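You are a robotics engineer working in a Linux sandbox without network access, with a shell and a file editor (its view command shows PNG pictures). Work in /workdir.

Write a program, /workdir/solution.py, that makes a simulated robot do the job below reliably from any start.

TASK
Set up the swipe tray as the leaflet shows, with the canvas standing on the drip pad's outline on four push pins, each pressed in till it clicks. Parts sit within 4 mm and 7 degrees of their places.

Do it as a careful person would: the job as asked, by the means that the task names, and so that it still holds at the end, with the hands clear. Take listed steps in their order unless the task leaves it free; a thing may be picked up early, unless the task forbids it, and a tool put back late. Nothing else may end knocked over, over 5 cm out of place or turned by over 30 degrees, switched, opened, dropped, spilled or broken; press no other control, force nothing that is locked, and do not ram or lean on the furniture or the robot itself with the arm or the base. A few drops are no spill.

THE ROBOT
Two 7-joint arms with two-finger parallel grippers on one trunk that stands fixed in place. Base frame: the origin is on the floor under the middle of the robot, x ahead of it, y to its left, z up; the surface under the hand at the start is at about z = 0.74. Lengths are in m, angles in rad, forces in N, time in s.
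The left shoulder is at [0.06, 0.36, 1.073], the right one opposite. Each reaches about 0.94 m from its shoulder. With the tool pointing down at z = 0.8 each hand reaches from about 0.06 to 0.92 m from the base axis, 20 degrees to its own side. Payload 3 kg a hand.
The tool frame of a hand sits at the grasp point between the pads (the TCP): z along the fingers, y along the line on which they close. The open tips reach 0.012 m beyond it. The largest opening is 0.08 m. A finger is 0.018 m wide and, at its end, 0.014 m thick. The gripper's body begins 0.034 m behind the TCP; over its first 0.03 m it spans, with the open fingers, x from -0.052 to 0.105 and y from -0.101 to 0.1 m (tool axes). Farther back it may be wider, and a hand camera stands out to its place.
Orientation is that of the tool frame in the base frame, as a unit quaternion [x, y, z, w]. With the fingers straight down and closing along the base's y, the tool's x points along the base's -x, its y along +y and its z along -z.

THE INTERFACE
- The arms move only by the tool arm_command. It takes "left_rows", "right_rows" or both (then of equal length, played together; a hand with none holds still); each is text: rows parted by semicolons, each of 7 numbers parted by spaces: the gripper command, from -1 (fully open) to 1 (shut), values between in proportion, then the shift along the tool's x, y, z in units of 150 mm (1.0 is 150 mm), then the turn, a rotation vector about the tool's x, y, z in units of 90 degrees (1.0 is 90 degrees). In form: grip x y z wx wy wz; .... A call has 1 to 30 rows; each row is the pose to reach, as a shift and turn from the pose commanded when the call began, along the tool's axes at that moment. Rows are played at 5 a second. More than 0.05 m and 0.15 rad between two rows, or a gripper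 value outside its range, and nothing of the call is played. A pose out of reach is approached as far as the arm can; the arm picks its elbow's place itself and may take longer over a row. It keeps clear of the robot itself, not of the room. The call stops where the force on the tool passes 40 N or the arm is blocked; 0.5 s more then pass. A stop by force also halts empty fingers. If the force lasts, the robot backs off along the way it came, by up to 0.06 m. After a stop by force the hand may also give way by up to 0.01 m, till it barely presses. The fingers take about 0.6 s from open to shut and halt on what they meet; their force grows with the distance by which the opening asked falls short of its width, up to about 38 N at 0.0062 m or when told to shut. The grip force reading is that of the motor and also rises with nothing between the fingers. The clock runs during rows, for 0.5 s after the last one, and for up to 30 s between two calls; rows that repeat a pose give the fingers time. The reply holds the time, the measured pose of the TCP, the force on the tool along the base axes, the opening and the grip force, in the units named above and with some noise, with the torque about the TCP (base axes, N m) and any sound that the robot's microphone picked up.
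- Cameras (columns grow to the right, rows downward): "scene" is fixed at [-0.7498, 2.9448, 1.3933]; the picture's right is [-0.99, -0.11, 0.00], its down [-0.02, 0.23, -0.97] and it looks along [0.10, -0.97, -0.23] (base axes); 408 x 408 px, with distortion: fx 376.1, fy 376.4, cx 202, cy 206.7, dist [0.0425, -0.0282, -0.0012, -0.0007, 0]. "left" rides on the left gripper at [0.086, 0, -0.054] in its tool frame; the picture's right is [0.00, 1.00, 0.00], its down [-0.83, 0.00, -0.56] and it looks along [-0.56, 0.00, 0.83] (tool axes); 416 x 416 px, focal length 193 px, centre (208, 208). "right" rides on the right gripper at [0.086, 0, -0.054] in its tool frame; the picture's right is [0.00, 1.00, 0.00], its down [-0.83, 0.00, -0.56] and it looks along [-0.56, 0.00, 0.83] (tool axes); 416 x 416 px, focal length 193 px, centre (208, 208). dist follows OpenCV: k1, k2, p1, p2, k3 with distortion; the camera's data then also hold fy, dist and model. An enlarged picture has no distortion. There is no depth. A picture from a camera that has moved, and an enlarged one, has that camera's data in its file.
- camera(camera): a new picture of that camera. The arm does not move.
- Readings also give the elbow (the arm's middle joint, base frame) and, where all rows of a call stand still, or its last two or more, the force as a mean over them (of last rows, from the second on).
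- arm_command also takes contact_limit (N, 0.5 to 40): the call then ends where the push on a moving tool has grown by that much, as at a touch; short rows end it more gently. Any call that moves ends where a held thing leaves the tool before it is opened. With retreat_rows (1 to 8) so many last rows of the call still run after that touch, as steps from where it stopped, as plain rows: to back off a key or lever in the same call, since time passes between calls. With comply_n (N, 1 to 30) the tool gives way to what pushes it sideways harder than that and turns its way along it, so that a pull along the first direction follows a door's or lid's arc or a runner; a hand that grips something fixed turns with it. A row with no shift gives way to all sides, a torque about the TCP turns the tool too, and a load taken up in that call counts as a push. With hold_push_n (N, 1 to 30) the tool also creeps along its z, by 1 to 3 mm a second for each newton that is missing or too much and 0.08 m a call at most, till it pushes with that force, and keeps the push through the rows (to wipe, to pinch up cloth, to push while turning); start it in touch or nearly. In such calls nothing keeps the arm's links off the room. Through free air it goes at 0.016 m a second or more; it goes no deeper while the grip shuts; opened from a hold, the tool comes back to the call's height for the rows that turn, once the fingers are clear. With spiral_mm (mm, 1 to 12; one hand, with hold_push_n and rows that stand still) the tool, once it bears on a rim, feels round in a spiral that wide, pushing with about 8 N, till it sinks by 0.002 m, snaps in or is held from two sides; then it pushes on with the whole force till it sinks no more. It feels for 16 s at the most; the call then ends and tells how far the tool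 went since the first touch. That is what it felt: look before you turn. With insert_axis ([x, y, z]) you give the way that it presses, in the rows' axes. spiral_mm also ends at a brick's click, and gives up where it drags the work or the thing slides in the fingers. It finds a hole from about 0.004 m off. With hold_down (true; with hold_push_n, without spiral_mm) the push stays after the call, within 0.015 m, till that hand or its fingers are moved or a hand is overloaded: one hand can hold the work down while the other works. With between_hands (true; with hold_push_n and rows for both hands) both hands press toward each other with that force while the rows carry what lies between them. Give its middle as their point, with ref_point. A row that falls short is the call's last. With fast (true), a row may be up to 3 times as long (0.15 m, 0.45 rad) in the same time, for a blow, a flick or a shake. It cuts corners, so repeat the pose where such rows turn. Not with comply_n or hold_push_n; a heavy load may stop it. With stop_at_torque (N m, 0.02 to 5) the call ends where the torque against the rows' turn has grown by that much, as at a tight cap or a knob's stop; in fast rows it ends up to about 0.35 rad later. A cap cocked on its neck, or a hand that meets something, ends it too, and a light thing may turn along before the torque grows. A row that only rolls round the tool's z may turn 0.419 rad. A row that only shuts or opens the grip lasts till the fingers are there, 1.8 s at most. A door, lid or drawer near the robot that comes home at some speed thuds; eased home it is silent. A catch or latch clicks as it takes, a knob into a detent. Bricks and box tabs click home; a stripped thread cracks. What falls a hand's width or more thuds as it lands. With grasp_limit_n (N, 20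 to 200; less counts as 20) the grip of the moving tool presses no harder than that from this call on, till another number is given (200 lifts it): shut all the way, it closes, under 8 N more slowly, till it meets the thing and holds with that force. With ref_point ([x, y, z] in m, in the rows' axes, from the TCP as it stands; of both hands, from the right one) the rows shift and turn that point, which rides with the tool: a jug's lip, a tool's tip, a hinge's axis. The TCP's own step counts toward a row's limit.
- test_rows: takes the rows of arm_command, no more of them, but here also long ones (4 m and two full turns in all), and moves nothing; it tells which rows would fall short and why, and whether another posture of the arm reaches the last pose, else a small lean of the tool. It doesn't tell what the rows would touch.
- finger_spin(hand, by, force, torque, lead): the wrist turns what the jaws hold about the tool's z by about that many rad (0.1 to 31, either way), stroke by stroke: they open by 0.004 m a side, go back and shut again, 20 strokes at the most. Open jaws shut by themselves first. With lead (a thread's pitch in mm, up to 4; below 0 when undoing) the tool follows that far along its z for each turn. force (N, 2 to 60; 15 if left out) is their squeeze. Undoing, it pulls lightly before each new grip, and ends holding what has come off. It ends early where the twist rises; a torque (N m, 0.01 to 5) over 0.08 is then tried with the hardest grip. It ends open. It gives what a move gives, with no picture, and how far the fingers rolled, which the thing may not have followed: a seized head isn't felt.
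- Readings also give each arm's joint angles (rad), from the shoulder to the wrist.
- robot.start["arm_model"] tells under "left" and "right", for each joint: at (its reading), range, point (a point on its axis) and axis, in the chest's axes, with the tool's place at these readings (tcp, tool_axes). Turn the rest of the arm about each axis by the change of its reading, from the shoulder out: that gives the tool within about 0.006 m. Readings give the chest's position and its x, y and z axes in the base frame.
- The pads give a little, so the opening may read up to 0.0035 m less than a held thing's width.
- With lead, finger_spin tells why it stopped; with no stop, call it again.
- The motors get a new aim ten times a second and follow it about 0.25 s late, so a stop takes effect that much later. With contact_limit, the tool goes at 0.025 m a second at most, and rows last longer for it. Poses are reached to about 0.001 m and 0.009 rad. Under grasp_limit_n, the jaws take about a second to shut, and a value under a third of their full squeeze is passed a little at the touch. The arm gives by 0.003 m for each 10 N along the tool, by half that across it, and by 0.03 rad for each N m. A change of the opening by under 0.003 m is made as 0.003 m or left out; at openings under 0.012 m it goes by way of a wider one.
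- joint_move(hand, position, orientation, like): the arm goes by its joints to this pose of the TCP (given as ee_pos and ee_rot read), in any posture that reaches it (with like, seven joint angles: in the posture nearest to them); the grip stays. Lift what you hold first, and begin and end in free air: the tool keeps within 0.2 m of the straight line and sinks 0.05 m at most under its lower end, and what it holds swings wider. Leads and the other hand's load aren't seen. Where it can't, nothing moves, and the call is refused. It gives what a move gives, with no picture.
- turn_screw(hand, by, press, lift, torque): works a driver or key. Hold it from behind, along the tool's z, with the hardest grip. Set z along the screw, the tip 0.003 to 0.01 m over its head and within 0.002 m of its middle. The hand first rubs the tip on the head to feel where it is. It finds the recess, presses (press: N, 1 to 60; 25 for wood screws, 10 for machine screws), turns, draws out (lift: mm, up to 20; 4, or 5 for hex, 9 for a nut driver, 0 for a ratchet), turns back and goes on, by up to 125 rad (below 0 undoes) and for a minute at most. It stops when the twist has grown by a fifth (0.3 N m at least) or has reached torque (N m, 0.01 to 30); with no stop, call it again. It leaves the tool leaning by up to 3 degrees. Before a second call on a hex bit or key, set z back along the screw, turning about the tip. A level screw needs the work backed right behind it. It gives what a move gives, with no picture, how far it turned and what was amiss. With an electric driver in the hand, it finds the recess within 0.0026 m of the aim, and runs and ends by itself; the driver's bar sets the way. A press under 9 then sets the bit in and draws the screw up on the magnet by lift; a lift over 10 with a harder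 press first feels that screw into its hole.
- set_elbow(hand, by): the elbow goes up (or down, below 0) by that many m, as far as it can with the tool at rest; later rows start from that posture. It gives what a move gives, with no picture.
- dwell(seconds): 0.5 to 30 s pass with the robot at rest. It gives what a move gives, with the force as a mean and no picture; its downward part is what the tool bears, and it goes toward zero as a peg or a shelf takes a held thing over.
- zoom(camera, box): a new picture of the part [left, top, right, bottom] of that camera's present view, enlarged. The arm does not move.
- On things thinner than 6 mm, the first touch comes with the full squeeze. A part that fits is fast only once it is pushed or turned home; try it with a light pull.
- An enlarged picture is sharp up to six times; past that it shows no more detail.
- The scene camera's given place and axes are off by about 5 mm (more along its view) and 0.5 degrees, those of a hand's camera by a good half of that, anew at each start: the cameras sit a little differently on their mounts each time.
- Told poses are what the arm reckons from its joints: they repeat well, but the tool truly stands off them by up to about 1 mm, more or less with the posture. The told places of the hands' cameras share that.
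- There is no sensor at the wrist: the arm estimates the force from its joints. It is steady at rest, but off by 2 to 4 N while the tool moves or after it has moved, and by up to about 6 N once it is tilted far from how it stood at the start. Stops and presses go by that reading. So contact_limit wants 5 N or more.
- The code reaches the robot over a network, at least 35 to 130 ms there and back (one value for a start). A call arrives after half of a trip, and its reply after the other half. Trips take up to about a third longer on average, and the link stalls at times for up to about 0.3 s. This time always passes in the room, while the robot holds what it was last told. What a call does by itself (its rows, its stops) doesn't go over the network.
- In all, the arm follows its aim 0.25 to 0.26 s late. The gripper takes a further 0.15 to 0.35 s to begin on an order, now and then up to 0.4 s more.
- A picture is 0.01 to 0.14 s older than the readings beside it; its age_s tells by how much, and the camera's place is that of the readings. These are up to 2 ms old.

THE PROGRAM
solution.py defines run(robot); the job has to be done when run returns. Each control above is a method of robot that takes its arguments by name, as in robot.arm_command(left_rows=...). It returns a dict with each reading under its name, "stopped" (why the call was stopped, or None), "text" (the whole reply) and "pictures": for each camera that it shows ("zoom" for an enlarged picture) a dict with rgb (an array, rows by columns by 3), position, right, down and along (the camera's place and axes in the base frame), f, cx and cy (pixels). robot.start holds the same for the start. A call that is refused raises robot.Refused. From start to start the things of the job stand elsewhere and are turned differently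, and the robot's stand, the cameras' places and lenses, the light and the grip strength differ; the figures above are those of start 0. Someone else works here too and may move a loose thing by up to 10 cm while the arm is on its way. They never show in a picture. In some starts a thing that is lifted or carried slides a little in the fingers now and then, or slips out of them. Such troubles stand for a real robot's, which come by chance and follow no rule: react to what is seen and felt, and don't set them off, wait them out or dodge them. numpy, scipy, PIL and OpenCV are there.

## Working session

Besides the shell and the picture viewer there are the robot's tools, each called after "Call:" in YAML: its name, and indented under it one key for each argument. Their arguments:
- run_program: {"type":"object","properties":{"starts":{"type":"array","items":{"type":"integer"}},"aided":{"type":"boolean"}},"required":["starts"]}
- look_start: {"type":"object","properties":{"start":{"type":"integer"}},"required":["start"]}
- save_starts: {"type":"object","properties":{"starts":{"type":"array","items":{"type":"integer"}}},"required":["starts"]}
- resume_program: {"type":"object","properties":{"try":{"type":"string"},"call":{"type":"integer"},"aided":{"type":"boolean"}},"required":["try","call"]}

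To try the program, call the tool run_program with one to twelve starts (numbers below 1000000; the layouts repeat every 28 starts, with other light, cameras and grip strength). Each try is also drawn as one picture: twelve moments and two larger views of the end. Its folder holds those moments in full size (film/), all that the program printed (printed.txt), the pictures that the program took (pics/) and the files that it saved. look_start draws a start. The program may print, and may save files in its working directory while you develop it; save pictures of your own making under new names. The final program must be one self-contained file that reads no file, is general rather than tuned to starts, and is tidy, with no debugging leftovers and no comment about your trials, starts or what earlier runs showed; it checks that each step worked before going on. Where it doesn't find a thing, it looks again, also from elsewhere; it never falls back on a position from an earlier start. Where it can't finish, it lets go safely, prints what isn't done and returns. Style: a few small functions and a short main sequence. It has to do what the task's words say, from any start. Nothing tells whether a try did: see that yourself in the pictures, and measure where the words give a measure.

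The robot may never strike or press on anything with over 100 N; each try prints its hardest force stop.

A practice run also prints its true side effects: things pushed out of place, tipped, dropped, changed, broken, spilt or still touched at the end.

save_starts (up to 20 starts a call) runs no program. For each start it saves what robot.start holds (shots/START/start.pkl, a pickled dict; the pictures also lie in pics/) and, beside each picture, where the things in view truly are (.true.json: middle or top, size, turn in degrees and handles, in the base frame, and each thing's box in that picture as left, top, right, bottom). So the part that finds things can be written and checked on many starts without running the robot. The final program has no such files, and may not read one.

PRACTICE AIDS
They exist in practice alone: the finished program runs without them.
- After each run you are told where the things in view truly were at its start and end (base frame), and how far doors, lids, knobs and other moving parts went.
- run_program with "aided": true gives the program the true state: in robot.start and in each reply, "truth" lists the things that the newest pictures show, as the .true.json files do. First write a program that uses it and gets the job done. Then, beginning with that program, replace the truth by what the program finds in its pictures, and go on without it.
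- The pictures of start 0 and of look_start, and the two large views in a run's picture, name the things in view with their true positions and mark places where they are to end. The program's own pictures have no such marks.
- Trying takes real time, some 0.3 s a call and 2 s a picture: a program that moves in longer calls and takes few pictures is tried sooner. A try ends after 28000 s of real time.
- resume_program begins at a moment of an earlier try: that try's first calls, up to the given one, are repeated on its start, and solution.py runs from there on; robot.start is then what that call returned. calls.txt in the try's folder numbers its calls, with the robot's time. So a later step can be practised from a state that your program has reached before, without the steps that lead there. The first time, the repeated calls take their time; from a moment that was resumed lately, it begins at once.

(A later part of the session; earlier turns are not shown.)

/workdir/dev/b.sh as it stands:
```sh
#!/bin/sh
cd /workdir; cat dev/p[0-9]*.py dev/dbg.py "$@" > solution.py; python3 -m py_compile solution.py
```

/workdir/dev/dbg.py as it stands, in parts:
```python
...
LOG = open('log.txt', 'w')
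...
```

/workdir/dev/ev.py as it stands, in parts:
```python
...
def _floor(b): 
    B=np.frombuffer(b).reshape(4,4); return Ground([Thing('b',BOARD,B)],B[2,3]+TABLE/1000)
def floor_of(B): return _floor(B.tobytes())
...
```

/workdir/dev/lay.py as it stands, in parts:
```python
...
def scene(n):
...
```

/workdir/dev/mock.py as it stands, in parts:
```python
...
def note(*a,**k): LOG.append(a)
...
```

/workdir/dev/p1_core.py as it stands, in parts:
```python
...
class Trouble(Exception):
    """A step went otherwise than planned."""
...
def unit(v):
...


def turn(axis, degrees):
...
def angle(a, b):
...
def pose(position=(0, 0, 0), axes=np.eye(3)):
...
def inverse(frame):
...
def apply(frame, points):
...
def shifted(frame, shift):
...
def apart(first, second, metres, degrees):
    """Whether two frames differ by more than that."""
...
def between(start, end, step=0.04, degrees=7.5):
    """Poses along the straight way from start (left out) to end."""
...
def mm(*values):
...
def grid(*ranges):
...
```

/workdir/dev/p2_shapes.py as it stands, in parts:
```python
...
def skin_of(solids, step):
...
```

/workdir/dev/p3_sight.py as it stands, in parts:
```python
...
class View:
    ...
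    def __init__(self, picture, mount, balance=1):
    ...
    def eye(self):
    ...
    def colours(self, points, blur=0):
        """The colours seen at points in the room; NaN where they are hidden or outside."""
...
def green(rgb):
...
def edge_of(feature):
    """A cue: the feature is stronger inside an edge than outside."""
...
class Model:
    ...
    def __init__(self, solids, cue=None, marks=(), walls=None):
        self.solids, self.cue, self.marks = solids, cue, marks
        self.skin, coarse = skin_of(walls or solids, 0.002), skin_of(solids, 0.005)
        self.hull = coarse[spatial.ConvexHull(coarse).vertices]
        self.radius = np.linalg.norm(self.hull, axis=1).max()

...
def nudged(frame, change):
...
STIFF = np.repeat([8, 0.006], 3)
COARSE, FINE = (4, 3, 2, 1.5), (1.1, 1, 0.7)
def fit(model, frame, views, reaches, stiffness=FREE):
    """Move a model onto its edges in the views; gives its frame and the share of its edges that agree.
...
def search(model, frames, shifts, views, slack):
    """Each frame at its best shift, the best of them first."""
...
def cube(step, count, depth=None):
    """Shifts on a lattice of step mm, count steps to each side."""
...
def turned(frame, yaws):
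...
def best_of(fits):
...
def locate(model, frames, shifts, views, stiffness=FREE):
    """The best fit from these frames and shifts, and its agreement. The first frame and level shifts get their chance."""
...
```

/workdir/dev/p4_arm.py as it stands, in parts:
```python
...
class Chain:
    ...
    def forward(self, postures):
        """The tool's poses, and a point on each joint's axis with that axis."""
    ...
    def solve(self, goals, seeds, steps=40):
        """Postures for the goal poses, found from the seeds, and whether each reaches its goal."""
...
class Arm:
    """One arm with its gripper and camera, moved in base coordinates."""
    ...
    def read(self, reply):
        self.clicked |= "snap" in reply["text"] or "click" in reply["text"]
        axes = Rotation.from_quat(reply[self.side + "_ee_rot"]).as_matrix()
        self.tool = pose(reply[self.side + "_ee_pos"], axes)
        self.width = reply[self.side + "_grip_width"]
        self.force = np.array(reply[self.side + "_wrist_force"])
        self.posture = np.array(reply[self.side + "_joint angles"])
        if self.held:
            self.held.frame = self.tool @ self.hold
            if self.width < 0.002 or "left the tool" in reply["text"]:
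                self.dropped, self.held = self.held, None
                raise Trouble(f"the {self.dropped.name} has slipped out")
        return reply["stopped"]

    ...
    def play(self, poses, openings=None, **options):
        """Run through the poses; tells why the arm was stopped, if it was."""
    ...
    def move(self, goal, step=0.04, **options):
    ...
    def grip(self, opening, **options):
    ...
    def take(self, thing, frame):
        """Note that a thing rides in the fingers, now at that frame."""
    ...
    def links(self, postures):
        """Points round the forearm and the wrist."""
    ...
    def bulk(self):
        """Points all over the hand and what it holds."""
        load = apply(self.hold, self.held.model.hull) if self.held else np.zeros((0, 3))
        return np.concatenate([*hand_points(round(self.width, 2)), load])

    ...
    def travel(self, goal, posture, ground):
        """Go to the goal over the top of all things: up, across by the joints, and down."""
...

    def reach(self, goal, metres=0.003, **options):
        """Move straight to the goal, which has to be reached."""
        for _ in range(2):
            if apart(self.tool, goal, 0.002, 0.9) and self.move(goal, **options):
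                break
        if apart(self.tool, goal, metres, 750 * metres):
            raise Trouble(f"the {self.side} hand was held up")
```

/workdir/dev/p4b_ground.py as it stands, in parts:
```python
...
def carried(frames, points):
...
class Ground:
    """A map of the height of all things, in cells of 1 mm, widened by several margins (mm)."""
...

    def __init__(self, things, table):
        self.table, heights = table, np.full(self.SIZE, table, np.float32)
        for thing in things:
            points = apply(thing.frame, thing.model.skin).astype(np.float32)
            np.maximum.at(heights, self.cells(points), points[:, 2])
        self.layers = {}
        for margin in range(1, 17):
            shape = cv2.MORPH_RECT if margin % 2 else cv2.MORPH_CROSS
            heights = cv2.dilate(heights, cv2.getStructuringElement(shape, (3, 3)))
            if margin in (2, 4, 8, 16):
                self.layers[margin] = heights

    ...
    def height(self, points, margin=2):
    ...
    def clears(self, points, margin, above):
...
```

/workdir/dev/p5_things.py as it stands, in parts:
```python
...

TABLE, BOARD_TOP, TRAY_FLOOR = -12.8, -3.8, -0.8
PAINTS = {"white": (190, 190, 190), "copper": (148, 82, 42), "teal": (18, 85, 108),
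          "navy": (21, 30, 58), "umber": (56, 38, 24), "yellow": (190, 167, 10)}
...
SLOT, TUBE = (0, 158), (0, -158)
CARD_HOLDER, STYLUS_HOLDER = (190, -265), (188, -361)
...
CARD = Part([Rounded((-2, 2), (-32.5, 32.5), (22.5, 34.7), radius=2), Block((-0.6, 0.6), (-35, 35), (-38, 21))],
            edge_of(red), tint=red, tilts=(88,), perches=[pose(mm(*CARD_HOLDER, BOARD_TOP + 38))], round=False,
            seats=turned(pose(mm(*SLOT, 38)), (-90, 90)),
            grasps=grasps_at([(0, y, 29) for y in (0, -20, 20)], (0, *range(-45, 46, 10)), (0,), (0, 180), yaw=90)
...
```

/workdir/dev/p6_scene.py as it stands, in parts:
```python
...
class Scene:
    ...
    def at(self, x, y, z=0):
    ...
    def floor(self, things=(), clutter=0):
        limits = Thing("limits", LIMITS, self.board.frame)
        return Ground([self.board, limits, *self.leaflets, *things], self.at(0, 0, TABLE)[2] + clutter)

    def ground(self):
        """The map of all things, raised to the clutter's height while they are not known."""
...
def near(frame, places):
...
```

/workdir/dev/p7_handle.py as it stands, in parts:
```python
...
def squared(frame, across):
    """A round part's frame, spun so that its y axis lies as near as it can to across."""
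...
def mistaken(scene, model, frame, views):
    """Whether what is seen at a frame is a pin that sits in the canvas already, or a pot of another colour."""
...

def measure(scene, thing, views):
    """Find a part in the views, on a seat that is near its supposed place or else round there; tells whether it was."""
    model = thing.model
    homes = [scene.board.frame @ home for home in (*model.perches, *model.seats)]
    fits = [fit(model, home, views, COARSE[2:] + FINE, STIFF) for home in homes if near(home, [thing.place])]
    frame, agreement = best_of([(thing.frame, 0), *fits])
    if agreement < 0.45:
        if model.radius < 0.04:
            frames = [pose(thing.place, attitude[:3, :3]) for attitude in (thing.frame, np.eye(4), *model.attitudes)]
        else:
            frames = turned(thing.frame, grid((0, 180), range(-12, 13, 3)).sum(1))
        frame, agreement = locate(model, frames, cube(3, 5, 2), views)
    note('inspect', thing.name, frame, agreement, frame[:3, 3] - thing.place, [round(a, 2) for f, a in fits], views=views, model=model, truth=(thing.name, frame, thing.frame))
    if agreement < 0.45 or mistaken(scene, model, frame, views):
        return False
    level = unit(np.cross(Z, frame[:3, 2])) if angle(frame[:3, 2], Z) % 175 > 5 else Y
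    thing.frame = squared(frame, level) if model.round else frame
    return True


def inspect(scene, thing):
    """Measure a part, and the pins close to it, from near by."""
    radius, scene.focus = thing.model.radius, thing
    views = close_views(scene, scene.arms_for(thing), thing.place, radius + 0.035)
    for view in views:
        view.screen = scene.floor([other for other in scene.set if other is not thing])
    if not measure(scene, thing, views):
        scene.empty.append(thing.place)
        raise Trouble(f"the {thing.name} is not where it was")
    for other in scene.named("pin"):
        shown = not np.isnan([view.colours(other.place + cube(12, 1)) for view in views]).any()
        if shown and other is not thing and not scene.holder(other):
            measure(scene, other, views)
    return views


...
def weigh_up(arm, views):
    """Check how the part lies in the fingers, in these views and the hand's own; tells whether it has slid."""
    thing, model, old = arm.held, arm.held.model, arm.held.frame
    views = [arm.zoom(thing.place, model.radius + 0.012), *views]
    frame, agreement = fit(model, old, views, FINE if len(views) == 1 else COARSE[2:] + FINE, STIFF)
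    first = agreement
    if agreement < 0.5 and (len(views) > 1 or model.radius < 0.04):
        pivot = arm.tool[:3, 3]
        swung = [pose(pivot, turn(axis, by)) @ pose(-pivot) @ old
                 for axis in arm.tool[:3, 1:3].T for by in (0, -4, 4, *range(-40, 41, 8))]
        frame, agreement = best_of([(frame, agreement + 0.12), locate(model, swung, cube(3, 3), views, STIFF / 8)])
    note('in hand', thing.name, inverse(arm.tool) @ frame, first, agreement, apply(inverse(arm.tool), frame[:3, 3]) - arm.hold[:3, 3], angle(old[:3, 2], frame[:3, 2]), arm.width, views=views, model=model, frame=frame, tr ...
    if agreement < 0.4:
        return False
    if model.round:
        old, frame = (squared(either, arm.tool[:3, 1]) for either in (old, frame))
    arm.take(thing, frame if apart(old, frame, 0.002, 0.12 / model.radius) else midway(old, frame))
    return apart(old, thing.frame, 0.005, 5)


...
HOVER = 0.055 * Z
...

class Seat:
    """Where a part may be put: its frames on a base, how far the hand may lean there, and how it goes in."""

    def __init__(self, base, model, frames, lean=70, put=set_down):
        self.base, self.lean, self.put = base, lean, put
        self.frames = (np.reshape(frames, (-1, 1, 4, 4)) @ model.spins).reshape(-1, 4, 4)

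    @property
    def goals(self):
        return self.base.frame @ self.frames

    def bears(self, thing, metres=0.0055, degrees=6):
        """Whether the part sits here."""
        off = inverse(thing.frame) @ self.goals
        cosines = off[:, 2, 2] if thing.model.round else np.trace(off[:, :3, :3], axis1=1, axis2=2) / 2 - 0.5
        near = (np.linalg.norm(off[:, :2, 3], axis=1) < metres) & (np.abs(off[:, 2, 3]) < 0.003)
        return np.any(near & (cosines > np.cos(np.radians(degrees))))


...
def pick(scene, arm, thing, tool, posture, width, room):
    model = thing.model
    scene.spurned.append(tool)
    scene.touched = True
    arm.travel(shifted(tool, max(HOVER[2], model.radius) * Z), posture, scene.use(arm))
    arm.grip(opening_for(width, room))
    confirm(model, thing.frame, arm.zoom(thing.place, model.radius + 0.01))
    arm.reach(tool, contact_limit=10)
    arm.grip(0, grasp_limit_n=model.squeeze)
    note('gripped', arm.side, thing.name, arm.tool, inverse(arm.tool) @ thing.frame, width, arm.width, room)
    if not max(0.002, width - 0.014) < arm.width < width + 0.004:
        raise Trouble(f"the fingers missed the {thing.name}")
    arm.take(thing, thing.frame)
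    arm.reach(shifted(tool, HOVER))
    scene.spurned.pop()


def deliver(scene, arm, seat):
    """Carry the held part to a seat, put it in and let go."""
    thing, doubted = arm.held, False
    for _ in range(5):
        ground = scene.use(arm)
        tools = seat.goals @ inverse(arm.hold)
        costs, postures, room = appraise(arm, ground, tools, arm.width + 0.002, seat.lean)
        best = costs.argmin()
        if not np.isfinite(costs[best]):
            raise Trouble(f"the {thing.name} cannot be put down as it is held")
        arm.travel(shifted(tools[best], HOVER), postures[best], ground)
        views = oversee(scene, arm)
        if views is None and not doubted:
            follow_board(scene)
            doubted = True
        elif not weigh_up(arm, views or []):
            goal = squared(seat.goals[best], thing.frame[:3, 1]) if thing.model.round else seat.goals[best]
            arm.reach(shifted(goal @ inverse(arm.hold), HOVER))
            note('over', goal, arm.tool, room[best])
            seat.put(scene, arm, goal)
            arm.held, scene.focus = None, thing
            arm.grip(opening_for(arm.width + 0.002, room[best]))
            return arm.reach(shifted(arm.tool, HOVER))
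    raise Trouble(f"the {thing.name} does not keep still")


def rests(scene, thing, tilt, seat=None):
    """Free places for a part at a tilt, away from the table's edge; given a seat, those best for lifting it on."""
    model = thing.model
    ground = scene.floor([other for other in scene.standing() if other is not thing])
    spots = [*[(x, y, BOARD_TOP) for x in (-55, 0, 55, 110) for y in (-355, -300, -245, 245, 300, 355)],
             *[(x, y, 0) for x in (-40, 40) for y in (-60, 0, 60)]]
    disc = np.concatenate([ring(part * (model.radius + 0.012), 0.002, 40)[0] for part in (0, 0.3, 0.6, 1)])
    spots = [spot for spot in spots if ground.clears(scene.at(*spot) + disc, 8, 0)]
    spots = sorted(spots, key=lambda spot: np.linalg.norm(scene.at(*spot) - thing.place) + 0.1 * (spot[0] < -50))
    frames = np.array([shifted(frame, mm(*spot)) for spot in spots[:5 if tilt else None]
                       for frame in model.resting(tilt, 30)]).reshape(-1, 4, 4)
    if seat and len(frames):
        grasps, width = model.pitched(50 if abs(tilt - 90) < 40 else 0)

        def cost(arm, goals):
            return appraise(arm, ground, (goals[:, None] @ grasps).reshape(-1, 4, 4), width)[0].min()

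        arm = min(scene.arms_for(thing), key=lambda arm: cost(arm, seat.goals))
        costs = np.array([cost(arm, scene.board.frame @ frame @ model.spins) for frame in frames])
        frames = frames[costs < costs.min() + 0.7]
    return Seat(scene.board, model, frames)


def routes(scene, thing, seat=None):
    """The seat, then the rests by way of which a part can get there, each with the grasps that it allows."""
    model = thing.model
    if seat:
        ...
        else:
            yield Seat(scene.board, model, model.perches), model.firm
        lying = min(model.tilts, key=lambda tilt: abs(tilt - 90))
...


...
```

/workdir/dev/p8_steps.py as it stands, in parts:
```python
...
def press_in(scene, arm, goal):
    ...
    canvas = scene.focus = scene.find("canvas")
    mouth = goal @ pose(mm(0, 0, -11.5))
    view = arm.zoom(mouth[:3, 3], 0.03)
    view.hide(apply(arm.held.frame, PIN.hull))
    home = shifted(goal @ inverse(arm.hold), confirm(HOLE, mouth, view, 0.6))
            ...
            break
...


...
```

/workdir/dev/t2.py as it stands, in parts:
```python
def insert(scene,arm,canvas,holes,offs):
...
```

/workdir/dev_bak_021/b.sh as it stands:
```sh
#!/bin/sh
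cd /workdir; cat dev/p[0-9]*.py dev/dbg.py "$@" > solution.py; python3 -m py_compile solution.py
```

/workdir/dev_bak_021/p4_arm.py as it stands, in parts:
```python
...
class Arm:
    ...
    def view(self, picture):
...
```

View /tmp/a.png

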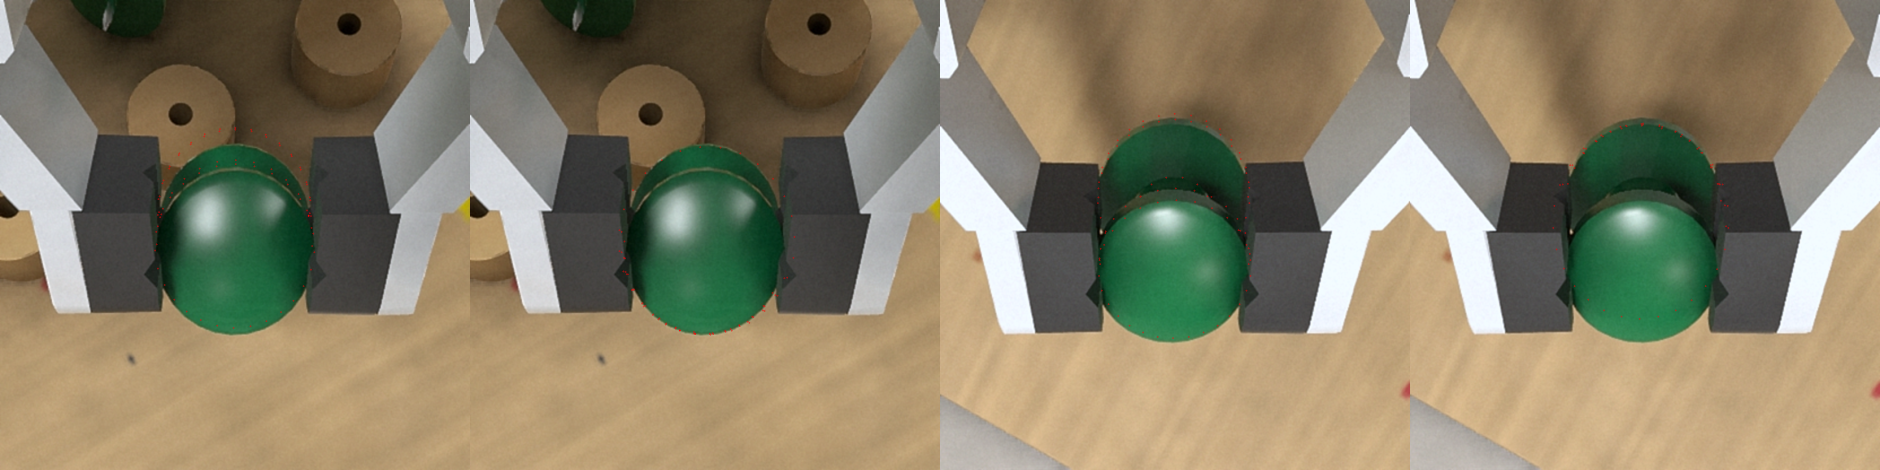

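```bash
cd /workdir && cp -r dev dev_bak_026 && cat dev/ed.py && grep -c "board moved" runs/02[0-6]*/log.txt | grep -v ':0' ; cat dev/mock.py | head -60; cat /tmp/mall.py
```

```text
def sub(path, a, b, new):
    path='/workdir/dev/'+path; s=open(path).read(); i=s.index(a); j=s.index(b,i) if b else len(s); open(path,'w').write(s[:i]+new+s[j:])
def rep(path, a, new):
    path='/workdir/dev/'+path; s=open(path).read(); assert a in s, a; open(path,'w').write(s.replace(a,new))
"""Kinematic stand-in for the robot: tests planning only."""
from dev.vw import *
import dev.vw as W
L=pickle.load(open('dev/layouts.pkl','rb'))
LOG=[]
def note(*a,**k): LOG.append(a)
W.note=note
class Rb:
    class Refused(Exception): pass
def setp(arm,q):
    arm.posture=q; arm.tool=arm.chain.forward(q[None])[0][0]
    if arm.held: arm.held.frame=arm.tool@arm.hold
def play(self,poses,openings=None,**o):
    for p in poses:
        q,ok=self.chain.solve(p[None],[self.posture],steps=12); setp(self,q[0])
    if openings is not None: self.opening=self.width=openings[-1]
    STAT['calls']+=1
Arm.play=play
def swing(self,goal,posture): setp(self,posture); STAT['calls']+=1
Arm.swing=swing
class V:
    colours=lambda s,p:np.full((1,3),np.nan)
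    def hide(self,*a): pass
    hide_hand=hide
Arm.zoom=lambda *a:V()
STAT={'calls':0}
def make(n,seed=0):
    rng=np.random.default_rng(seed*100+n)
    r=Rb(); r.start=pickle.load(open(f'shots/{n}/start.pkl','rb')); S=Scene(r)
    tr,fr=L[n]; T={}
    for t in tr: T[t['name']]=t
    tray=T['swipe tray']['centre']; S.board.frame=pose([tray[0]-0.043,tray[1],0.7528])
    lf=T.get('swipe tray leaflet',dict(centre=[tray[0]+0.34,tray[1]-0.02],yaw=-90))
    S.leaflets=[Thing('l',LEAFLET,pose([*lf['centre'][:2],0.74],turn(Z,lf['yaw']+90))@pose(mm(55,0,0))),Thing('m',LEAFLET,pose(S.at(599,522,TABLE)))]
    c=T['small blank canvas']
    things=[Thing('canvas',canvas_model(()),pose(c['centre'],turn(Z,c['yaw'])))]+[Thing('pin',PIN,f) for f in fr]
    for name,m in POTS.items():
        t=T.get(name.replace(' ',' paint '))
        if t: things.append(Thing(name,m,pose(t['centre'],turn(Z,rng.uniform(0,360))@turn(Y,80 if t['tilt']>45 else 0))))
    things+=[Thing('card',CARD,S.board.frame@CARD.perches[0]),Thing('stylus',STYLUS,S.board.frame@STYLUS.perches[0])]
    return S,things

# ---- perception stubs and a whole dry run
def dry(n,verbose=False):
    S,things=make(n); truth={id(t):t.frame.copy() for t in things}
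    W.spot_board=lambda scene:(W.glance(scene,scene.left,scene.at(50,0),0.35,0.5,(0,5)),scene.board.frame)[1]
    def leaf(scene): W.glance(scene,scene.left,scene.at(380,200,80),1,0.56,(0,35)); scene.clutter=0.13
    W.find_leaflets=leaf
    def cal(scene,arm):
        for d,by,lean in ((0.36,0,0),(0.3,-70,38),(0.3,50,33)): W.glance(scene,arm,scene.board.place,0.15,d,(by,lean))
        arm.go([pose(scene.at(0,0,160),turn(Y,40)@DOWN)],scene.floor()); return scene.board.frame
    W.calibrate=cal
    def sv(scene):
        for z in (300,-300,0):
            for sp in W.STANDPOINTS: W.glance(scene,scene.right if z<0 else scene.left,scene.at(75,z),0.3,0.46,sp)
        [W.glance(scene, arm, scene.at(50, 0), 0.2, 0.36, (-45, 25)) for arm in scene.arms]
        scene.loose+=things; scene.clutter=0
    W.survey=sv
    W.measure=lambda *a:True; W.confirm=lambda *a:np.zeros(3); W.oversee=lambda *a:[1]; W.Scene.mask=lambda s,v,*a:v; W.weigh_up=lambda *a:False
    W.fit=lambda m,f,*a:(f,1)
import sys; sys.path.insert(0,'/workdir')
from dev.mock import *
import multiprocessing as mp
def f(n): dry(n)
if __name__=='__main__': mp.Pool(2,maxtasksperchild=1).map(f,[int(a) for a in sys.argv[1:]],1)
```

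```bash
cd /workdir && ls -d dev_bak* && sed -n 60,100p dev/mock.py && python3 - <<'E'
from dev.ed import *
# model shell
rep('p3_sight.py','''        self.skin, coarse = skin_of(walls or solids, 0.002), skin_of(solids, 0.005)
        self.hull = coarse[spatial.ConvexHull(coarse).vertices]
''','''        self.skin, self.shell = skin_of(walls or solids, 0.002), skin_of(solids, 0.005)
        self.hull = self.shell[spatial.ConvexHull(self.shell).vertices]
''')
rep('p4_arm.py','load = apply(self.hold, self.held.model.hull) if','load = apply(self.hold, self.held.model.shell) if')
rep('p4_arm.py','''    def reach(self, goal, metres=0.003, **options):''','''    def skimming(self, tools, ground):
        """The heights at which these poses let the hand and its load pass closely over all things."""
        points = carried(tools, self.bulk())
        return tools[:, 2, 3] + (ground.height(points, 8) - points[..., 2]).max(1) + 0.008 + self.held.model.radius / 10

    def hovering(self, tool, ground):
        return shifted(tool, (self.skimming(tool[None], ground)[0] - tool[2, 3]) * Z)

    def low_way(self, goal, posture, ground, via):
        """The harm that a fall could do on a low way by a via point, and the way's poses and rough postures."""
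        corners = np.array([self.tool[:3, 3], via, goal[:3, 3]])
        marks = np.r_[0, np.cumsum(np.linalg.norm(np.diff(corners, axis=0), axis=1) + 1e-6)]
        spins = Rotation.from_matrix(self.chain.forward(np.linspace(self.posture, posture, 11))[0][:, :3, :3])
        count = int(max(marks[-1] / 0.01, 160 * (spins[:-1].inv() * spins[1:]).magnitude().max())) + 2
        postures = np.linspace(self.posture, posture, count)
        tools = self.chain.forward(postures)[0]
        tools[0], tools[-1] = self.tool, goal
        tools[:, :3, 3] = np.transpose([np.interp(np.linspace(0, marks[-1], count), marks, along) for along in corners.T])
        ramps = 0.008 * np.maximum(np.abs(np.arange(count) - np.arange(count)[:, None]) - 1, 0)
        tools[:, 2, 3] = (self.skimming(tools, ground) - ramps).max(1)
        load = carried(tools @ self.hold, self.held.model.hull)
        falls = load[..., 2].min(1) - ground.height(load).mean(1)
        brink = np.exp(-np.maximum(load[..., 0].mean(1) - ground.edge, 0) / 0.06)
        return np.sum((falls + 0.01) ** 2 * (1 + 5 * brink)) + 0.01 * marks[-1], tools, postures

    def carry(self, goal, posture, ground):
        """Take the load to just above its goal, low over the table and away from its edge, where a fall does least."""
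        start, way = self.tool[:3, 3], goal[:3, 3] - self.tool[:3, 3]
        vias = [start + part * way + aside * unit(np.cross(way, Z))
                for part, aside in grid((0.2, 0.5, 0.8), mm(*range(-160, 161, 40)))]
        hover = self.hovering(goal, ground)
        for _, tools, postures in sorted((self.low_way(goal, posture, ground, via) for via in vias), key=lambda w: w[0])[:8]:
            postures, reached = self.chain.solve(tools, postures, steps=15)
            if reached.all() and ground.clears(self.links(postures), 8, 0.008).all():
                self.reach(tools[0])
                halts = [tools[0], *tools[2:-1:2], tools[-1], hover]
                note('carry', len(tools), np.array([tools[:, 2, 3].min(), tools[:, 2, 3].max(), goal[2, 3], hover[2, 3]]))
                if self.play([row for pair in zip(halts, halts[1:]) for row in between(*pair, degrees=8.4)]):
                    raise Trouble(f"the {self.side} hand has met something on its way")
                break
        if apart(self.tool, hover, 0.01, 5):
            note('carry by joints', self.tool, hover)
            self.travel(hover, posture, ground)

    def reach(self, goal, metres=0.003, **options):''')
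rep('p4b_ground.py','''    def __init__(self, things, table):
        self.table, heights = table, np.full(self.SIZE, table, np.float32)''','''    def __init__(self, things, table, edge):
        self.table, self.edge, heights = table, edge, np.full(self.SIZE, table, np.float32)''')
rep('p6_scene.py','''return Ground([self.board, limits, *self.leaflets, *things], self.at(0, 0, TABLE)[2] + clutter)''',
'''edge, _, table = self.at(TABLE_EDGE, 0, TABLE)
        return Ground([self.board, limits, *self.leaflets, *things], table + clutter, edge)''')
rep('p5_things.py','TABLE, BOARD_TOP, TRAY_FLOOR = -12.8, -3.8, -0.8\n','TABLE, BOARD_TOP, TRAY_FLOOR, TABLE_EDGE = -12.8, -3.8, -0.8, -150\n')
rep('ev.py',"B[2,3]+TABLE/1000)","B[2,3]+TABLE/1000,0)")
# in-hand stages
sub('p7_handle.py','    first = agreement\n',"    note('in hand'",'''    if agreement < 0.5:
        frame, agreement = best_of([(frame, agreement), fit(model, old, views, COARSE + FINE, STIFF / 8)])
    first = agreement
    if agreement < 0.5 and (len(views) > 1 or model.radius < 0.04):
        pivot = arm.tool[:3, 3]
        swung = [pose(pivot, turn(axis, by)) @ pose(-pivot) @ old
                 for axis in arm.tool[:3, 1:3].T for by in (0, -4, 4, *range(-40, 41, 8))]
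        frame, agreement = best_of([(frame, agreement + 0.12), locate(model, swung, cube(3, 3), views, STIFF / 8)])
''')
# pick without the lift, deliver by the low carry, lenient rests
rep('p7_handle.py','''    arm.take(thing, thing.frame)
    arm.reach(shifted(tool, HOVER))
    scene.spurned.pop()
''','''    arm.take(thing, thing.frame)
''')
rep('p7_handle.py','arm.travel(shifted(tools[best], HOVER), postures[best], ground)','arm.carry(tools[best], postures[best], ground)')
rep('p7_handle.py','arm.reach(shifted(goal @ inverse(arm.hold), HOVER))','arm.reach(arm.hovering(goal @ inverse(arm.hold), ground))')
rep('p7_handle.py','''            arm.held, scene.focus = None, thing
''','''            arm.held, scene.focus, scene.spurned = None, thing, scene.spurned[:-1]
''')
rep('p7_handle.py','''class Seat:
''','''def lay_down(scene, arm, goal):
    """Lower the held part until it is at its goal or touches something."""
    arm.move(goal @ inverse(arm.hold), contact_limit=7)


class Seat:
''')
rep('p7_handle.py','''        frames = frames[costs < costs.min() + 0.7]
    return Seat(scene.board, model, frames)''','''        frames = frames[costs < costs.min() + 0.7]
    return Seat(scene.board, model, frames, put=lay_down)''')
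rep('p8_steps.py','''    mouth = goal @ pose(mm(0, 0, -11.5))
''','''    mouth = goal @ pose(mm(0, 0, -11.5))
    arm.reach(shifted(goal @ inverse(arm.hold), 0.035 * Z))
''')
E
```

```text
dev_bak_021
dev_bak_026
    W.fit=lambda m,f,*a:(f,1)
    def ptc(arm,b): arm.move(b); arm.clicked=True; return True
    W.push_till_click=ptc
    if not hasattr(W,'_pick'): W._pick=W.pick
    def pk(scene,arm,thing,tool,posture,width,room):
        arm.want=width-0.001; STAT['picks'].append(thing.name[:3]+arm.side[0]+str(room)); W._pick(scene,arm,thing,tool,posture,width,room); arm.want=0.016
    W.pick=pk
    def grip(self,opening,**o): self.opening=opening; self.width=opening or getattr(self,'want',0.016); return self.width
    Arm.grip=grip
    STAT.update(calls=0,picks=[]); t0=time.process_time(); out='ok'
    import traceback
    try:
        W.get_ready(S); [W.pin_canvas(S,k) for k in (1,2,3,4)]; W.stand_canvas(S)
        c=S.find('canvas'); f=c.frame
        for k,(dx,dy) in enumerate(((5,0),(-5,0),(0,5),(0,-5))):
            c.frame=shifted(f,mm(dx,dy,0)); W.nudge(S,c,f)
        c.frame=f
        for name in TRAY_PARTS:
            if S.named(name): W.put_in(S,name)
        for a in S.arms: S.park(a)
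    except Trouble as e:
        out='FAIL %s '%e+' < '.join('%s:%d'%(f.name,f.lineno) for f in traceback.extract_tb(e.__traceback__)[::-1][:6])
    print(n,out,STAT['calls'],'%.0fs'%(time.process_time()-t0),' '.join(STAT['picks']),flush=True); return S
```

```bash
cd /workdir && python3 - <<'E'
from dev.ed import *
sub('p7_handle.py','def measure(','def inspect(','''def guesses(thing, views):
    """Ever wider sets of frames from which to look for a part: as it may rest on a flat, then as it may lean."""
    model = thing.model
    if model.radius < 0.04:
        yield [pose(thing.place, attitude[:3, :3]) for attitude in (thing.frame, np.eye(4), *model.attitudes)]
    else:
        yield turned(thing.frame, grid((0, 180), (0, -3, 3, -6, 6, -9, 9, -12, 12)).sum(1))
    spins = grid(range(-4, 5), range(-4, 5), range(-2, 3)) * 0.012 / model.radius
    yield search(model, [nudged(thing.frame, np.r_[0, 0, 0, spin]) for spin in spins], cube(6, 3), views, 0.005)[:20]


def pins_shown(scene, frame, views):
    """How much green shows where a canvas at this frame would have its pins."""
    return np.nansum([green(view.colours(apply(frame, mm(*hole, 28) + cube(3, 1))))
                      for hole in scene.pinned for view in views])


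def measure(scene, thing, views):
    """Find a part in the views, on a seat that is near its supposed place or else round there; tells whether it was."""
    model = thing.model
    homes = [scene.board.frame @ home for home in (*model.perches, *model.seats)]
    fits = [fit(model, home, views, COARSE[2:] + FINE, STIFF) for home in homes if near(home, [thing.place])]
    frame, agreement = best_of([(thing.frame, 0), *fits])
    wider = guesses(thing, views)
    for enough in (0.45, 0.52):
        if agreement < enough:
            frame, agreement = best_of([(frame, agreement), locate(model, next(wider), cube(3, 5, 2), views)])
        else:
            break
    note('inspect', thing.name, frame, agreement, frame[:3, 3] - thing.place, [round(float(a), 2) for f, a in fits], views=views, model=model, truth=(thing.name, frame, thing.frame))
    if agreement < 0.45 or mistaken(scene, model, frame, views):
        return False
    if model.round:
        frame = squared(frame, unit(np.cross(Z, frame[:3, 2])) if angle(frame[:3, 2], Z) % 175 > 5 else Y)
    elif thing.name == "canvas":
        frame = max(frame, frame @ pose(axes=turn(Z, 180)), key=lambda either: pins_shown(scene, either, views))
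    thing.frame = frame
    return True


''')
rep('p5_things.py','''edge_of(red), tint=red, tilts=(88,), perches=[pose(mm(*CARD_HOLDER, BOARD_TOP + 38))], round=False,
            seats=turned(pose(mm(*SLOT, 38)), (-90, 90)),''','''edge_of(red), tint=red, tilts=(88,), round=False, seats=turned(pose(mm(*SLOT, 38)), (-90, 90)),
            perches=[slot @ pose(mm(0, along, 0)) for along in sorted(range(-66, 67, 6), key=abs)
                     for slot in (pose(mm(*CARD_HOLDER, BOARD_TOP + 38)), pose(mm(*SLOT, 38), turn(Z, 90)))],''')
rep('p7_handle.py','Seat(scene.board, model, model.perches)','Seat(scene.board, model, model.perches[0])')
E
cat >> dev/dbg.py <<'E'
E
cat > dev/x_drop.py <<'E'


# ---- fault injection for testing recovery: let go on the way
DROP = np.random.default_rng()
_play = Arm.play
def play(self, poses, openings=None, **options):
    import sys
    if self.held and sys._getframe(1).f_code.co_name == 'carry' and DROP.random() < DROP_RATE.get(self.held.name.split()[-1], 0):
        k = DROP.integers(1, len(poses) + 1)
        _play(self, poses[:k])
        note('INJECTED DROP', self.held.name, self.held.frame)
        thing, self.held = self.held, None
        self.grip(min(self.width + 0.012, 0.08))
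        self.dropped = thing
        DROP_RATE[thing.name.split()[-1]] *= 0.7
        raise Trouble('injected drop')
    return _play(self, poses, openings, **options)
Arm.play = play
DROP_RATE = dict(pin=0.4, pot=0.6, card=0.8, stylus=0.8, canvas=0.5)
E
python3 - <<'E'
import sys; sys.path.insert(0,'/workdir')
from dev.ed import *
rep('p4_arm.py','''                self.dropped, self.held = self.held, None
''','''                note('SLIP', self.held.name, self.held.frame, self.tool)
                self.dropped, self.held = self.held, None
''')
rep('mock.py',"    print(n,out,","    print([ (a[1],(a[2]*1000).round().astype(int).tolist()) if a[0]=='carry' else 'JOINTS' for a in LOG if a[0].startswith('carry')])\n    print(n,out,")
E
time python3 /tmp/mall.py 0 1
```

```text
[(27, [794, 812, 769, 790]), (9, [778, 778, 768, 778]), (24, [777, 789, 779, 789]), (47, [783, 810, 790, 810]), (22, [768, 788, 778, 788]), (34, [783, 810, 790, 810]), (17, [787, 795, 779, 789]), (18, [783, 810, 790, 810]), (33, [775, 789, 768, 778]), (22, [777, 788, 778, 788]), (54, [783, 810, 790, 810]), (43, [803, 821, 794, 821]), (46, [779, 849, 776, 787]), (42, [794, 842, 798, 824]), (39, [803, 821, 795, 821]), (42, [803, 821, 795, 821]), (33, [803, 821, 795, 821]), (48, [845, 873, 820, 855]), (29, [864, 912, 853, 912])]
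0 ok 313 118s canl8 pinl4 pinl2 pinl4 pinl2 pinl2 pinl2 pinl2 pinl4 pinl2 pinl2 canl8 whir4 copr2 copr2 tear4 navr4 umbr4 carr4 styr2
[(42, [786, 812, 769, 790]), (29, [790, 810, 790, 810]), (25, [767, 800, 779, 789]), (36, [783, 810, 790, 810]), (48, [777, 800, 768, 778]), (29, [776, 788, 778, 788]), (41, [783, 810, 790, 810]), (43, [777, 795, 768, 778]), (28, [777, 788, 778, 788]), (50, [783, 810, 790, 810]), (66, [803, 848, 795, 821]), (43, [803, 821, 795, 821]), (39, [803, 821, 795, 821]), (33, [803, 821, 795, 821]), (17, [776, 785, 774, 785]), (28, [791, 828, 798, 824]), (53, [837, 873, 820, 855]), (29, [864, 912, 853, 912])]
1 ok 302 119s canl8 pinl4 pinl4 pinl4 pinl4 pinl4 pinl2 pinl4 pinl2 pinl2 canl8 whir4 copr4 tear4 umbr4 yelr2 yelr8 carr8 styr2
real	2m2.286s
user	3m56.400s
sys	0m2.541s
```

```bash
cd /workdir && dev/b.sh dev/x_once.py dev/x_drop.py && tail -3 solution.py
```

```text
    return _play(self, poses, openings, **options)
Arm.play = play
DROP_RATE = dict(pin=0.4, pot=0.6, card=0.8, stylus=0.8, canvas=0.5)
```

Call:
run_program:
  starts: [10,11,12,14,15,16]
  aided: true

```text
start 10: the program ran to its end; ended at 445 s after 219 calls; force stops 0; side effects: sw pin0 on the floor; sw pin1 on the floor; sw navy on the floor; sw yellow on the floor; picture: runs/027_start10/film.png
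truly, at the start (base frame, m): small blank canvas middle [0.54, 0.32, 0.757], turned 0.0 degrees; white paint pot middle [0.64, -0.245, 0.771], turned -90.0 degrees; copper paint pot middle [0.555, -0.245, 0.771], turned -90.0 degrees; teal paint pot middle [0.64, -0.34, 0.771], turned -90.0 degrees; navy paint pot middle [0.446, -0.26, 0.771], turned -64.0 degrees; umber paint pot middle [0.57, -0.337, 0.771], turned 83.0 degrees; yellow paint pot middle [0.426, -0.376, 0.771], turned -123.0 degrees; swipe card middle [0.717, -0.25, 0.787], turned 0.0 degrees; dotting stylus middle [0.715, -0.346, 0.814], turned -90.0 degrees; giant push pin middle [0.736, 0.248, 0.761], turned -111.0 degrees; giant push pin middle [0.573, 0.489, 0.752], turned -129.0 degrees; giant push pin middle [0.687, 0.385, 0.768], turned -123.0 degrees; giant push pin middle [0.765, 0.14, 0.752], turned -19.0 degrees; swipe tray middle [0.57, 0.015, 0.773], turned -90.0 degrees; swipe board middle [0.585, 0.015, 0.767], turned -90.0 degrees; swipe tray leaflet middle [0.902, -0.031, 0.873], turned -85.0 degrees
truly, at the end (base frame, m): small blank canvas middle [0.444, -0.297, 0.761], turned -84.0 degrees; white paint pot middle [0.587, -0.679, 0.762], turned -70.0 degrees; copper paint pot middle [0.408, -0.706, 0.762], turned 169.0 degrees; teal paint pot middle [0.565, -0.723, 0.761], turned -39.0 degrees; umber paint pot middle [0.522, -0.719, 0.76], turned -18.0 degrees; giant push pin middle [0.451, -0.219, 0.012], turned -34.0 degrees; giant push pin middle [0.101, 1.049, 0.012], turned 106.0 degrees; giant push pin middle [0.564, 0.124, 0.77], turned -125.0 degrees; giant push pin middle [0.974, 0.198, 0.752], turned -69.0 degrees
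Not done: pressing in pin 1, pressing in pin 2, pressing in pin 3, pressing in pin 4, standing the canvas on its outline, setting the white pot, setting the copper pot, setting the teal pot, setting the navy pot, setting the umber pot, setting the yellow pot, setting the card, setting the stylus.

start 11: the program ran to its end; ended at 1875 s after 995 calls; force stops 0; side effects: none; picture: runs/027_start11/film.png
truly, at the start (base frame, m): small blank canvas middle [0.427, 0.319, 0.757], turned -91.0 degrees; white paint pot middle [0.59, -0.295, 0.771], turned -90.0 degrees; copper paint pot middle [0.489, -0.319, 0.771], turned 0.0 degrees; teal paint pot middle [0.573, -0.383, 0.771], turned 66.0 degrees; navy paint pot middle [0.372, -0.315, 0.771], turned 64.0 degrees; umber paint pot middle [0.487, -0.442, 0.771], turned 14.0 degrees; yellow paint pot middle [0.42, -0.39, 0.771], turned -90.0 degrees; swipe card middle [0.667, -0.3, 0.787], turned 0.0 degrees; dotting stylus middle [0.664, -0.396, 0.814], turned -90.0 degrees; giant push pin middle [0.617, 0.412, 0.756], turned 96.0 degrees; giant push pin middle [0.678, 0.346, 0.761], turned 62.0 degrees; giant push pin middle [0.686, 0.111, 0.761], turned -144.0 degrees; giant push pin middle [0.773, 0.205, 0.752], turned 129.0 degrees; swipe tray middle [0.52, -0.035, 0.773], turned -90.0 degrees; swipe board middle [0.535, -0.035, 0.767], turned -90.0 degrees; swipe tray leaflet middle [0.864, -0.058, 0.873], turned -92.0 degrees
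truly, at the end (base frame, m): small blank canvas middle [0.478, -0.035, 0.786], turned -90.0 degrees; white paint pot middle [0.62, 0.116, 0.775], turned 87.0 degrees; copper paint pot middle [0.621, 0.056, 0.775], turned -12.0 degrees; teal paint pot middle [0.621, -0.004, 0.775], turned 66.0 degrees; navy paint pot middle [0.621, -0.064, 0.775], turned 4.0 degrees; umber paint pot middle [0.621, -0.124, 0.775], turned 14.0 degrees; yellow paint pot middle [0.621, -0.185, 0.775], turned -105.0 degrees; swipe card middle [0.562, -0.265, 0.76], turned 108.0 degrees; dotting stylus middle [0.664, -0.396, 0.814], turned -90.0 degrees; giant push pin middle [0.54, -0.121, 0.771], turned 152.0 degrees; giant push pin middle [0.418, -0.123, 0.769], turned 45.0 degrees; giant push pin middle [0.417, 0.05, 0.77], turned -180.0 degrees; giant push pin middle [0.539, 0.052, 0.769], turned 76.0 degrees
Not done: setting the card, setting the stylus.

start 12: the program ran to its end; ended at 1850 s after 917 calls; force stops 0; side effects: none; picture: runs/027_start12/film.png
truly, at the start (base frame, m): small blank canvas middle [0.473, 0.255, 0.757], turned -136.0 degrees; white paint pot middle [0.59, -0.345, 0.771], turned -90.0 degrees; copper paint pot middle [0.496, -0.324, 0.771], turned -66.0 degrees; teal paint pot middle [0.741, -0.512, 0.761], turned 54.0 degrees; navy paint pot middle [0.4, -0.367, 0.771], turned 56.0 degrees; umber paint pot middle [0.505, -0.47, 0.771], turned -33.0 degrees; yellow paint pot middle [0.391, -0.465, 0.771], turned -54.0 degrees; swipe card middle [0.667, -0.35, 0.787], turned 0.0 degrees; giant push pin middle [0.722, 0.278, 0.752], turned 5.0 degrees; giant push pin middle [0.716, 0.317, 0.752], turned 10.0 degrees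; giant push pin middle [0.617, 0.41, 0.752], turned 108.0 degrees; giant push pin middle [0.67, 0.143, 0.761], turned -53.0 degrees; swipe tray middle [0.52, -0.085, 0.773], turned -90.0 degrees; swipe board middle [0.535, -0.085, 0.767], turned -90.0 degrees; swipe tray leaflet middle [0.825, -0.086, 0.873], turned -88.0 degrees
truly, at the end (base frame, m): small blank canvas middle [0.476, -0.085, 0.786], turned 90.0 degrees; white paint pot middle [0.5, -0.13, 0.816], turned -91.0 degrees; copper paint pot middle [0.496, -0.324, 0.771], turned -66.0 degrees; teal paint pot middle [0.741, -0.512, 0.761], turned 54.0 degrees; navy paint pot middle [0.4, -0.367, 0.771], turned 56.0 degrees; umber paint pot middle [0.505, -0.47, 0.771], turned -33.0 degrees; yellow paint pot middle [0.391, -0.465, 0.771], turned -54.0 degrees; swipe card middle [0.667, -0.35, 0.787], turned 0.0 degrees; dotting stylus middle [0.664, -0.446, 0.814], turned -90.0 degrees; giant push pin middle [0.415, 0.001, 0.769], turned 120.0 degrees; giant push pin middle [0.416, -0.172, 0.771], turned -164.0 degrees; giant push pin middle [0.537, 0.001, 0.77], turned 105.0 degrees; giant push pin middle [0.538, -0.171, 0.769], turned 15.0 degrees
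Not done: setting the white pot, setting the copper pot, setting the teal pot, setting the navy pot, setting the umber pot, setting the yellow pot, setting the card, setting the stylus.

start 14: the program ran to its end; ended at 1495 s after 746 calls; force stops 0; side effects: none; picture: runs/027_start14/film.png
truly, at the start (base frame, m): small blank canvas middle [0.44, 0.42, 0.757], turned 0.0 degrees; white paint pot middle [0.466, -0.289, 0.771], turned 61.0 degrees; copper paint pot middle [0.471, -0.191, 0.771], turned 49.0 degrees; teal paint pot middle [0.609, -0.338, 0.762], turned 47.0 degrees; navy paint pot middle [0.323, -0.155, 0.771], turned 131.0 degrees; yellow paint pot middle [0.562, -0.172, 0.771], turned -89.0 degrees; swipe card middle [0.617, -0.15, 0.787], turned 0.0 degrees; dotting stylus middle [0.615, -0.246, 0.814], turned -90.0 degrees; giant push pin middle [0.586, 0.373, 0.761], turned -139.0 degrees; giant push pin middle [0.591, 0.572, 0.756], turned 60.0 degrees; giant push pin middle [0.57, 0.419, 0.761], turned 113.0 degrees; giant push pin middle [0.627, 0.342, 0.761], turned -136.0 degrees; swipe tray middle [0.47, 0.115, 0.773], turned -90.0 degrees; swipe board middle [0.485, 0.115, 0.767], turned -90.0 degrees; swipe tray leaflet middle [0.769, 0.108, 0.873], turned -91.0 degrees
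truly, at the end (base frame, m): small blank canvas middle [0.428, 0.114, 0.786], turned -90.0 degrees; white paint pot middle [0.573, -0.1, 0.77], turned -73.0 degrees; copper paint pot middle [0.471, -0.191, 0.771], turned 48.0 degrees; teal paint pot middle [0.609, -0.338, 0.762], turned 47.0 degrees; navy paint pot middle [0.323, -0.155, 0.771], turned 131.0 degrees; yellow paint pot middle [0.563, -0.174, 0.771], turned -89.0 degrees; swipe card middle [0.617, -0.15, 0.787], turned 0.0 degrees; dotting stylus middle [0.615, -0.246, 0.814], turned -90.0 degrees; giant push pin middle [0.367, 0.2, 0.769], turned 15.0 degrees; giant push pin middle [0.489, 0.2, 0.77], turned 121.0 degrees; giant push pin middle [0.367, 0.027, 0.769], turned 89.0 degrees; giant push pin middle [0.489, 0.027, 0.769], turned -121.0 degrees
Not done: setting the white pot, setting the copper pot, setting the teal pot, setting the navy pot, setting the umber pot, setting the yellow pot, setting the card, setting the stylus.

start 15: the program ran to its end; ended at 1208 s after 547 calls; force stops 0; side effects: none; picture: runs/027_start15/film.png
truly, at the start (base frame, m): small blank canvas middle [0.56, 0.263, 0.757], turned -175.0 degrees; white paint pot middle [0.69, -0.295, 0.771], turned -90.0 degrees; copper paint pot middle [0.619, -0.274, 0.771], turned -121.0 degrees; teal paint pot middle [0.682, -0.425, 0.771], turned -60.0 degrees; navy paint pot middle [0.52, -0.295, 0.771], turned -90.0 degrees; umber paint pot middle [0.556, -0.364, 0.771], turned 164.0 degrees; yellow paint pot middle [0.496, -0.44, 0.771], turned -106.0 degrees; swipe card middle [0.767, -0.3, 0.787], turned 0.0 degrees; dotting stylus middle [0.764, -0.396, 0.814], turned -90.0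 degrees; giant push pin middle [0.769, 0.204, 0.761], turned -164.0 degrees; giant push pin middle [0.832, 0.099, 0.752], turned 7.0 degrees; giant push pin middle [0.633, 0.412, 0.752], turned 74.0 degrees; giant push pin middle [0.815, 0.338, 0.754], turned 14.0 degrees; swipe tray middle [0.62, -0.035, 0.773], turned -90.0 degrees; swipe board middle [0.635, -0.035, 0.767], turned -90.0 degrees
truly, at the end (base frame, m): small blank canvas middle [0.578, -0.035, 0.786], turned 90.0 degrees; white paint pot middle [0.716, -0.126, 0.78], turned -61.0 degrees; copper paint pot middle [0.619, -0.274, 0.771], turned -121.0 degrees; teal paint pot middle [0.682, -0.425, 0.771], turned -60.0 degrees; navy paint pot middle [0.52, -0.295, 0.771], turned -90.0 degrees; umber paint pot middle [0.556, -0.364, 0.771], turned 164.0 degrees; yellow paint pot middle [0.496, -0.44, 0.771], turned -106.0 degrees; swipe card middle [0.767, -0.3, 0.787], turned 0.0 degrees; dotting stylus middle [0.764, -0.396, 0.814], turned -90.0 degrees; giant push pin middle [0.639, -0.121, 0.77], turned -149.0 degrees; giant push pin middle [0.517, -0.122, 0.769], turned -58.0 degrees; giant push pin middle [0.516, 0.051, 0.77], turned 135.0 degrees; giant push pin middle [0.638, 0.052, 0.77], turned 179.0 degrees
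Not done: setting the white pot, setting the copper pot, setting the teal pot, setting the navy pot, setting the umber pot, setting the yellow pot, setting the card, setting the stylus.

start 16: the program ran to its end; ended at 1342 s after 665 calls; force stops 0; side effects: none; picture: runs/027_start16/film.png
truly, at the start (base frame, m): small blank canvas middle [0.481, 0.367, 0.757], turned -161.0 degrees; white paint pot middle [0.59, -0.295, 0.771], turned -90.0 degrees; copper paint pot middle [0.505, -0.295, 0.771], turned -90.0 degrees; teal paint pot middle [0.612, -0.43, 0.771], turned -150.0 degrees; navy paint pot middle [0.38, -0.299, 0.771], turned 6.0 degrees; umber paint pot middle [0.495, -0.382, 0.771], turned 54.0 degrees; yellow paint pot middle [0.396, -0.418, 0.771], turned 160.0 degrees; swipe card middle [0.667, -0.3, 0.787], turned 0.0 degrees; dotting stylus middle [0.664, -0.396, 0.814], turned -90.0 degrees; giant push pin middle [0.745, 0.299, 0.756], turned -34.0 degrees; giant push pin middle [0.475, 0.207, 0.761], turned 52.0 degrees; giant push pin middle [0.404, 0.213, 0.761], turned -177.0 degrees; giant push pin middle [0.606, 0.229, 0.761], turned 104.0 degrees; swipe tray middle [0.52, -0.035, 0.773], turned -90.0 degrees; swipe board middle [0.535, -0.035, 0.767], turned -90.0 degrees; swipe tray leaflet middle [0.855, -0.087, 0.873], turned -85.0 degrees
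truly, at the end (base frame, m): small blank canvas middle [0.476, -0.035, 0.785], turned 90.0 degrees; white paint pot middle [0.635, -0.253, 0.771], turned 174.0 degrees; copper paint pot middle [0.505, -0.295, 0.771], turned -90.0 degrees; teal paint pot middle [0.612, -0.43, 0.771], turned -150.0 degrees; navy paint pot middle [0.38, -0.299, 0.771], turned 6.0 degrees; umber paint pot middle [0.495, -0.382, 0.771], turned 54.0 degrees; yellow paint pot middle [0.396, -0.418, 0.771], turned 160.0 degrees; swipe card middle [0.667, -0.3, 0.787], turned 0.0 degrees; dotting stylus middle [0.664, -0.396, 0.814], turned -90.0 degrees; giant push pin middle [0.537, -0.122, 0.77], turned 121.0 degrees; giant push pin middle [0.415, -0.121, 0.769], turned 30.0 degrees; giant push pin middle [0.416, 0.052, 0.769], turned 134.0 degrees; giant push pin middle [0.538, 0.051, 0.77], turned 0.0 degrees
Not done: setting the white pot, setting the copper pot, setting the teal pot, setting the navy pot, setting the umber pot, setting the yellow pot, setting the card, setting the stylus.
```

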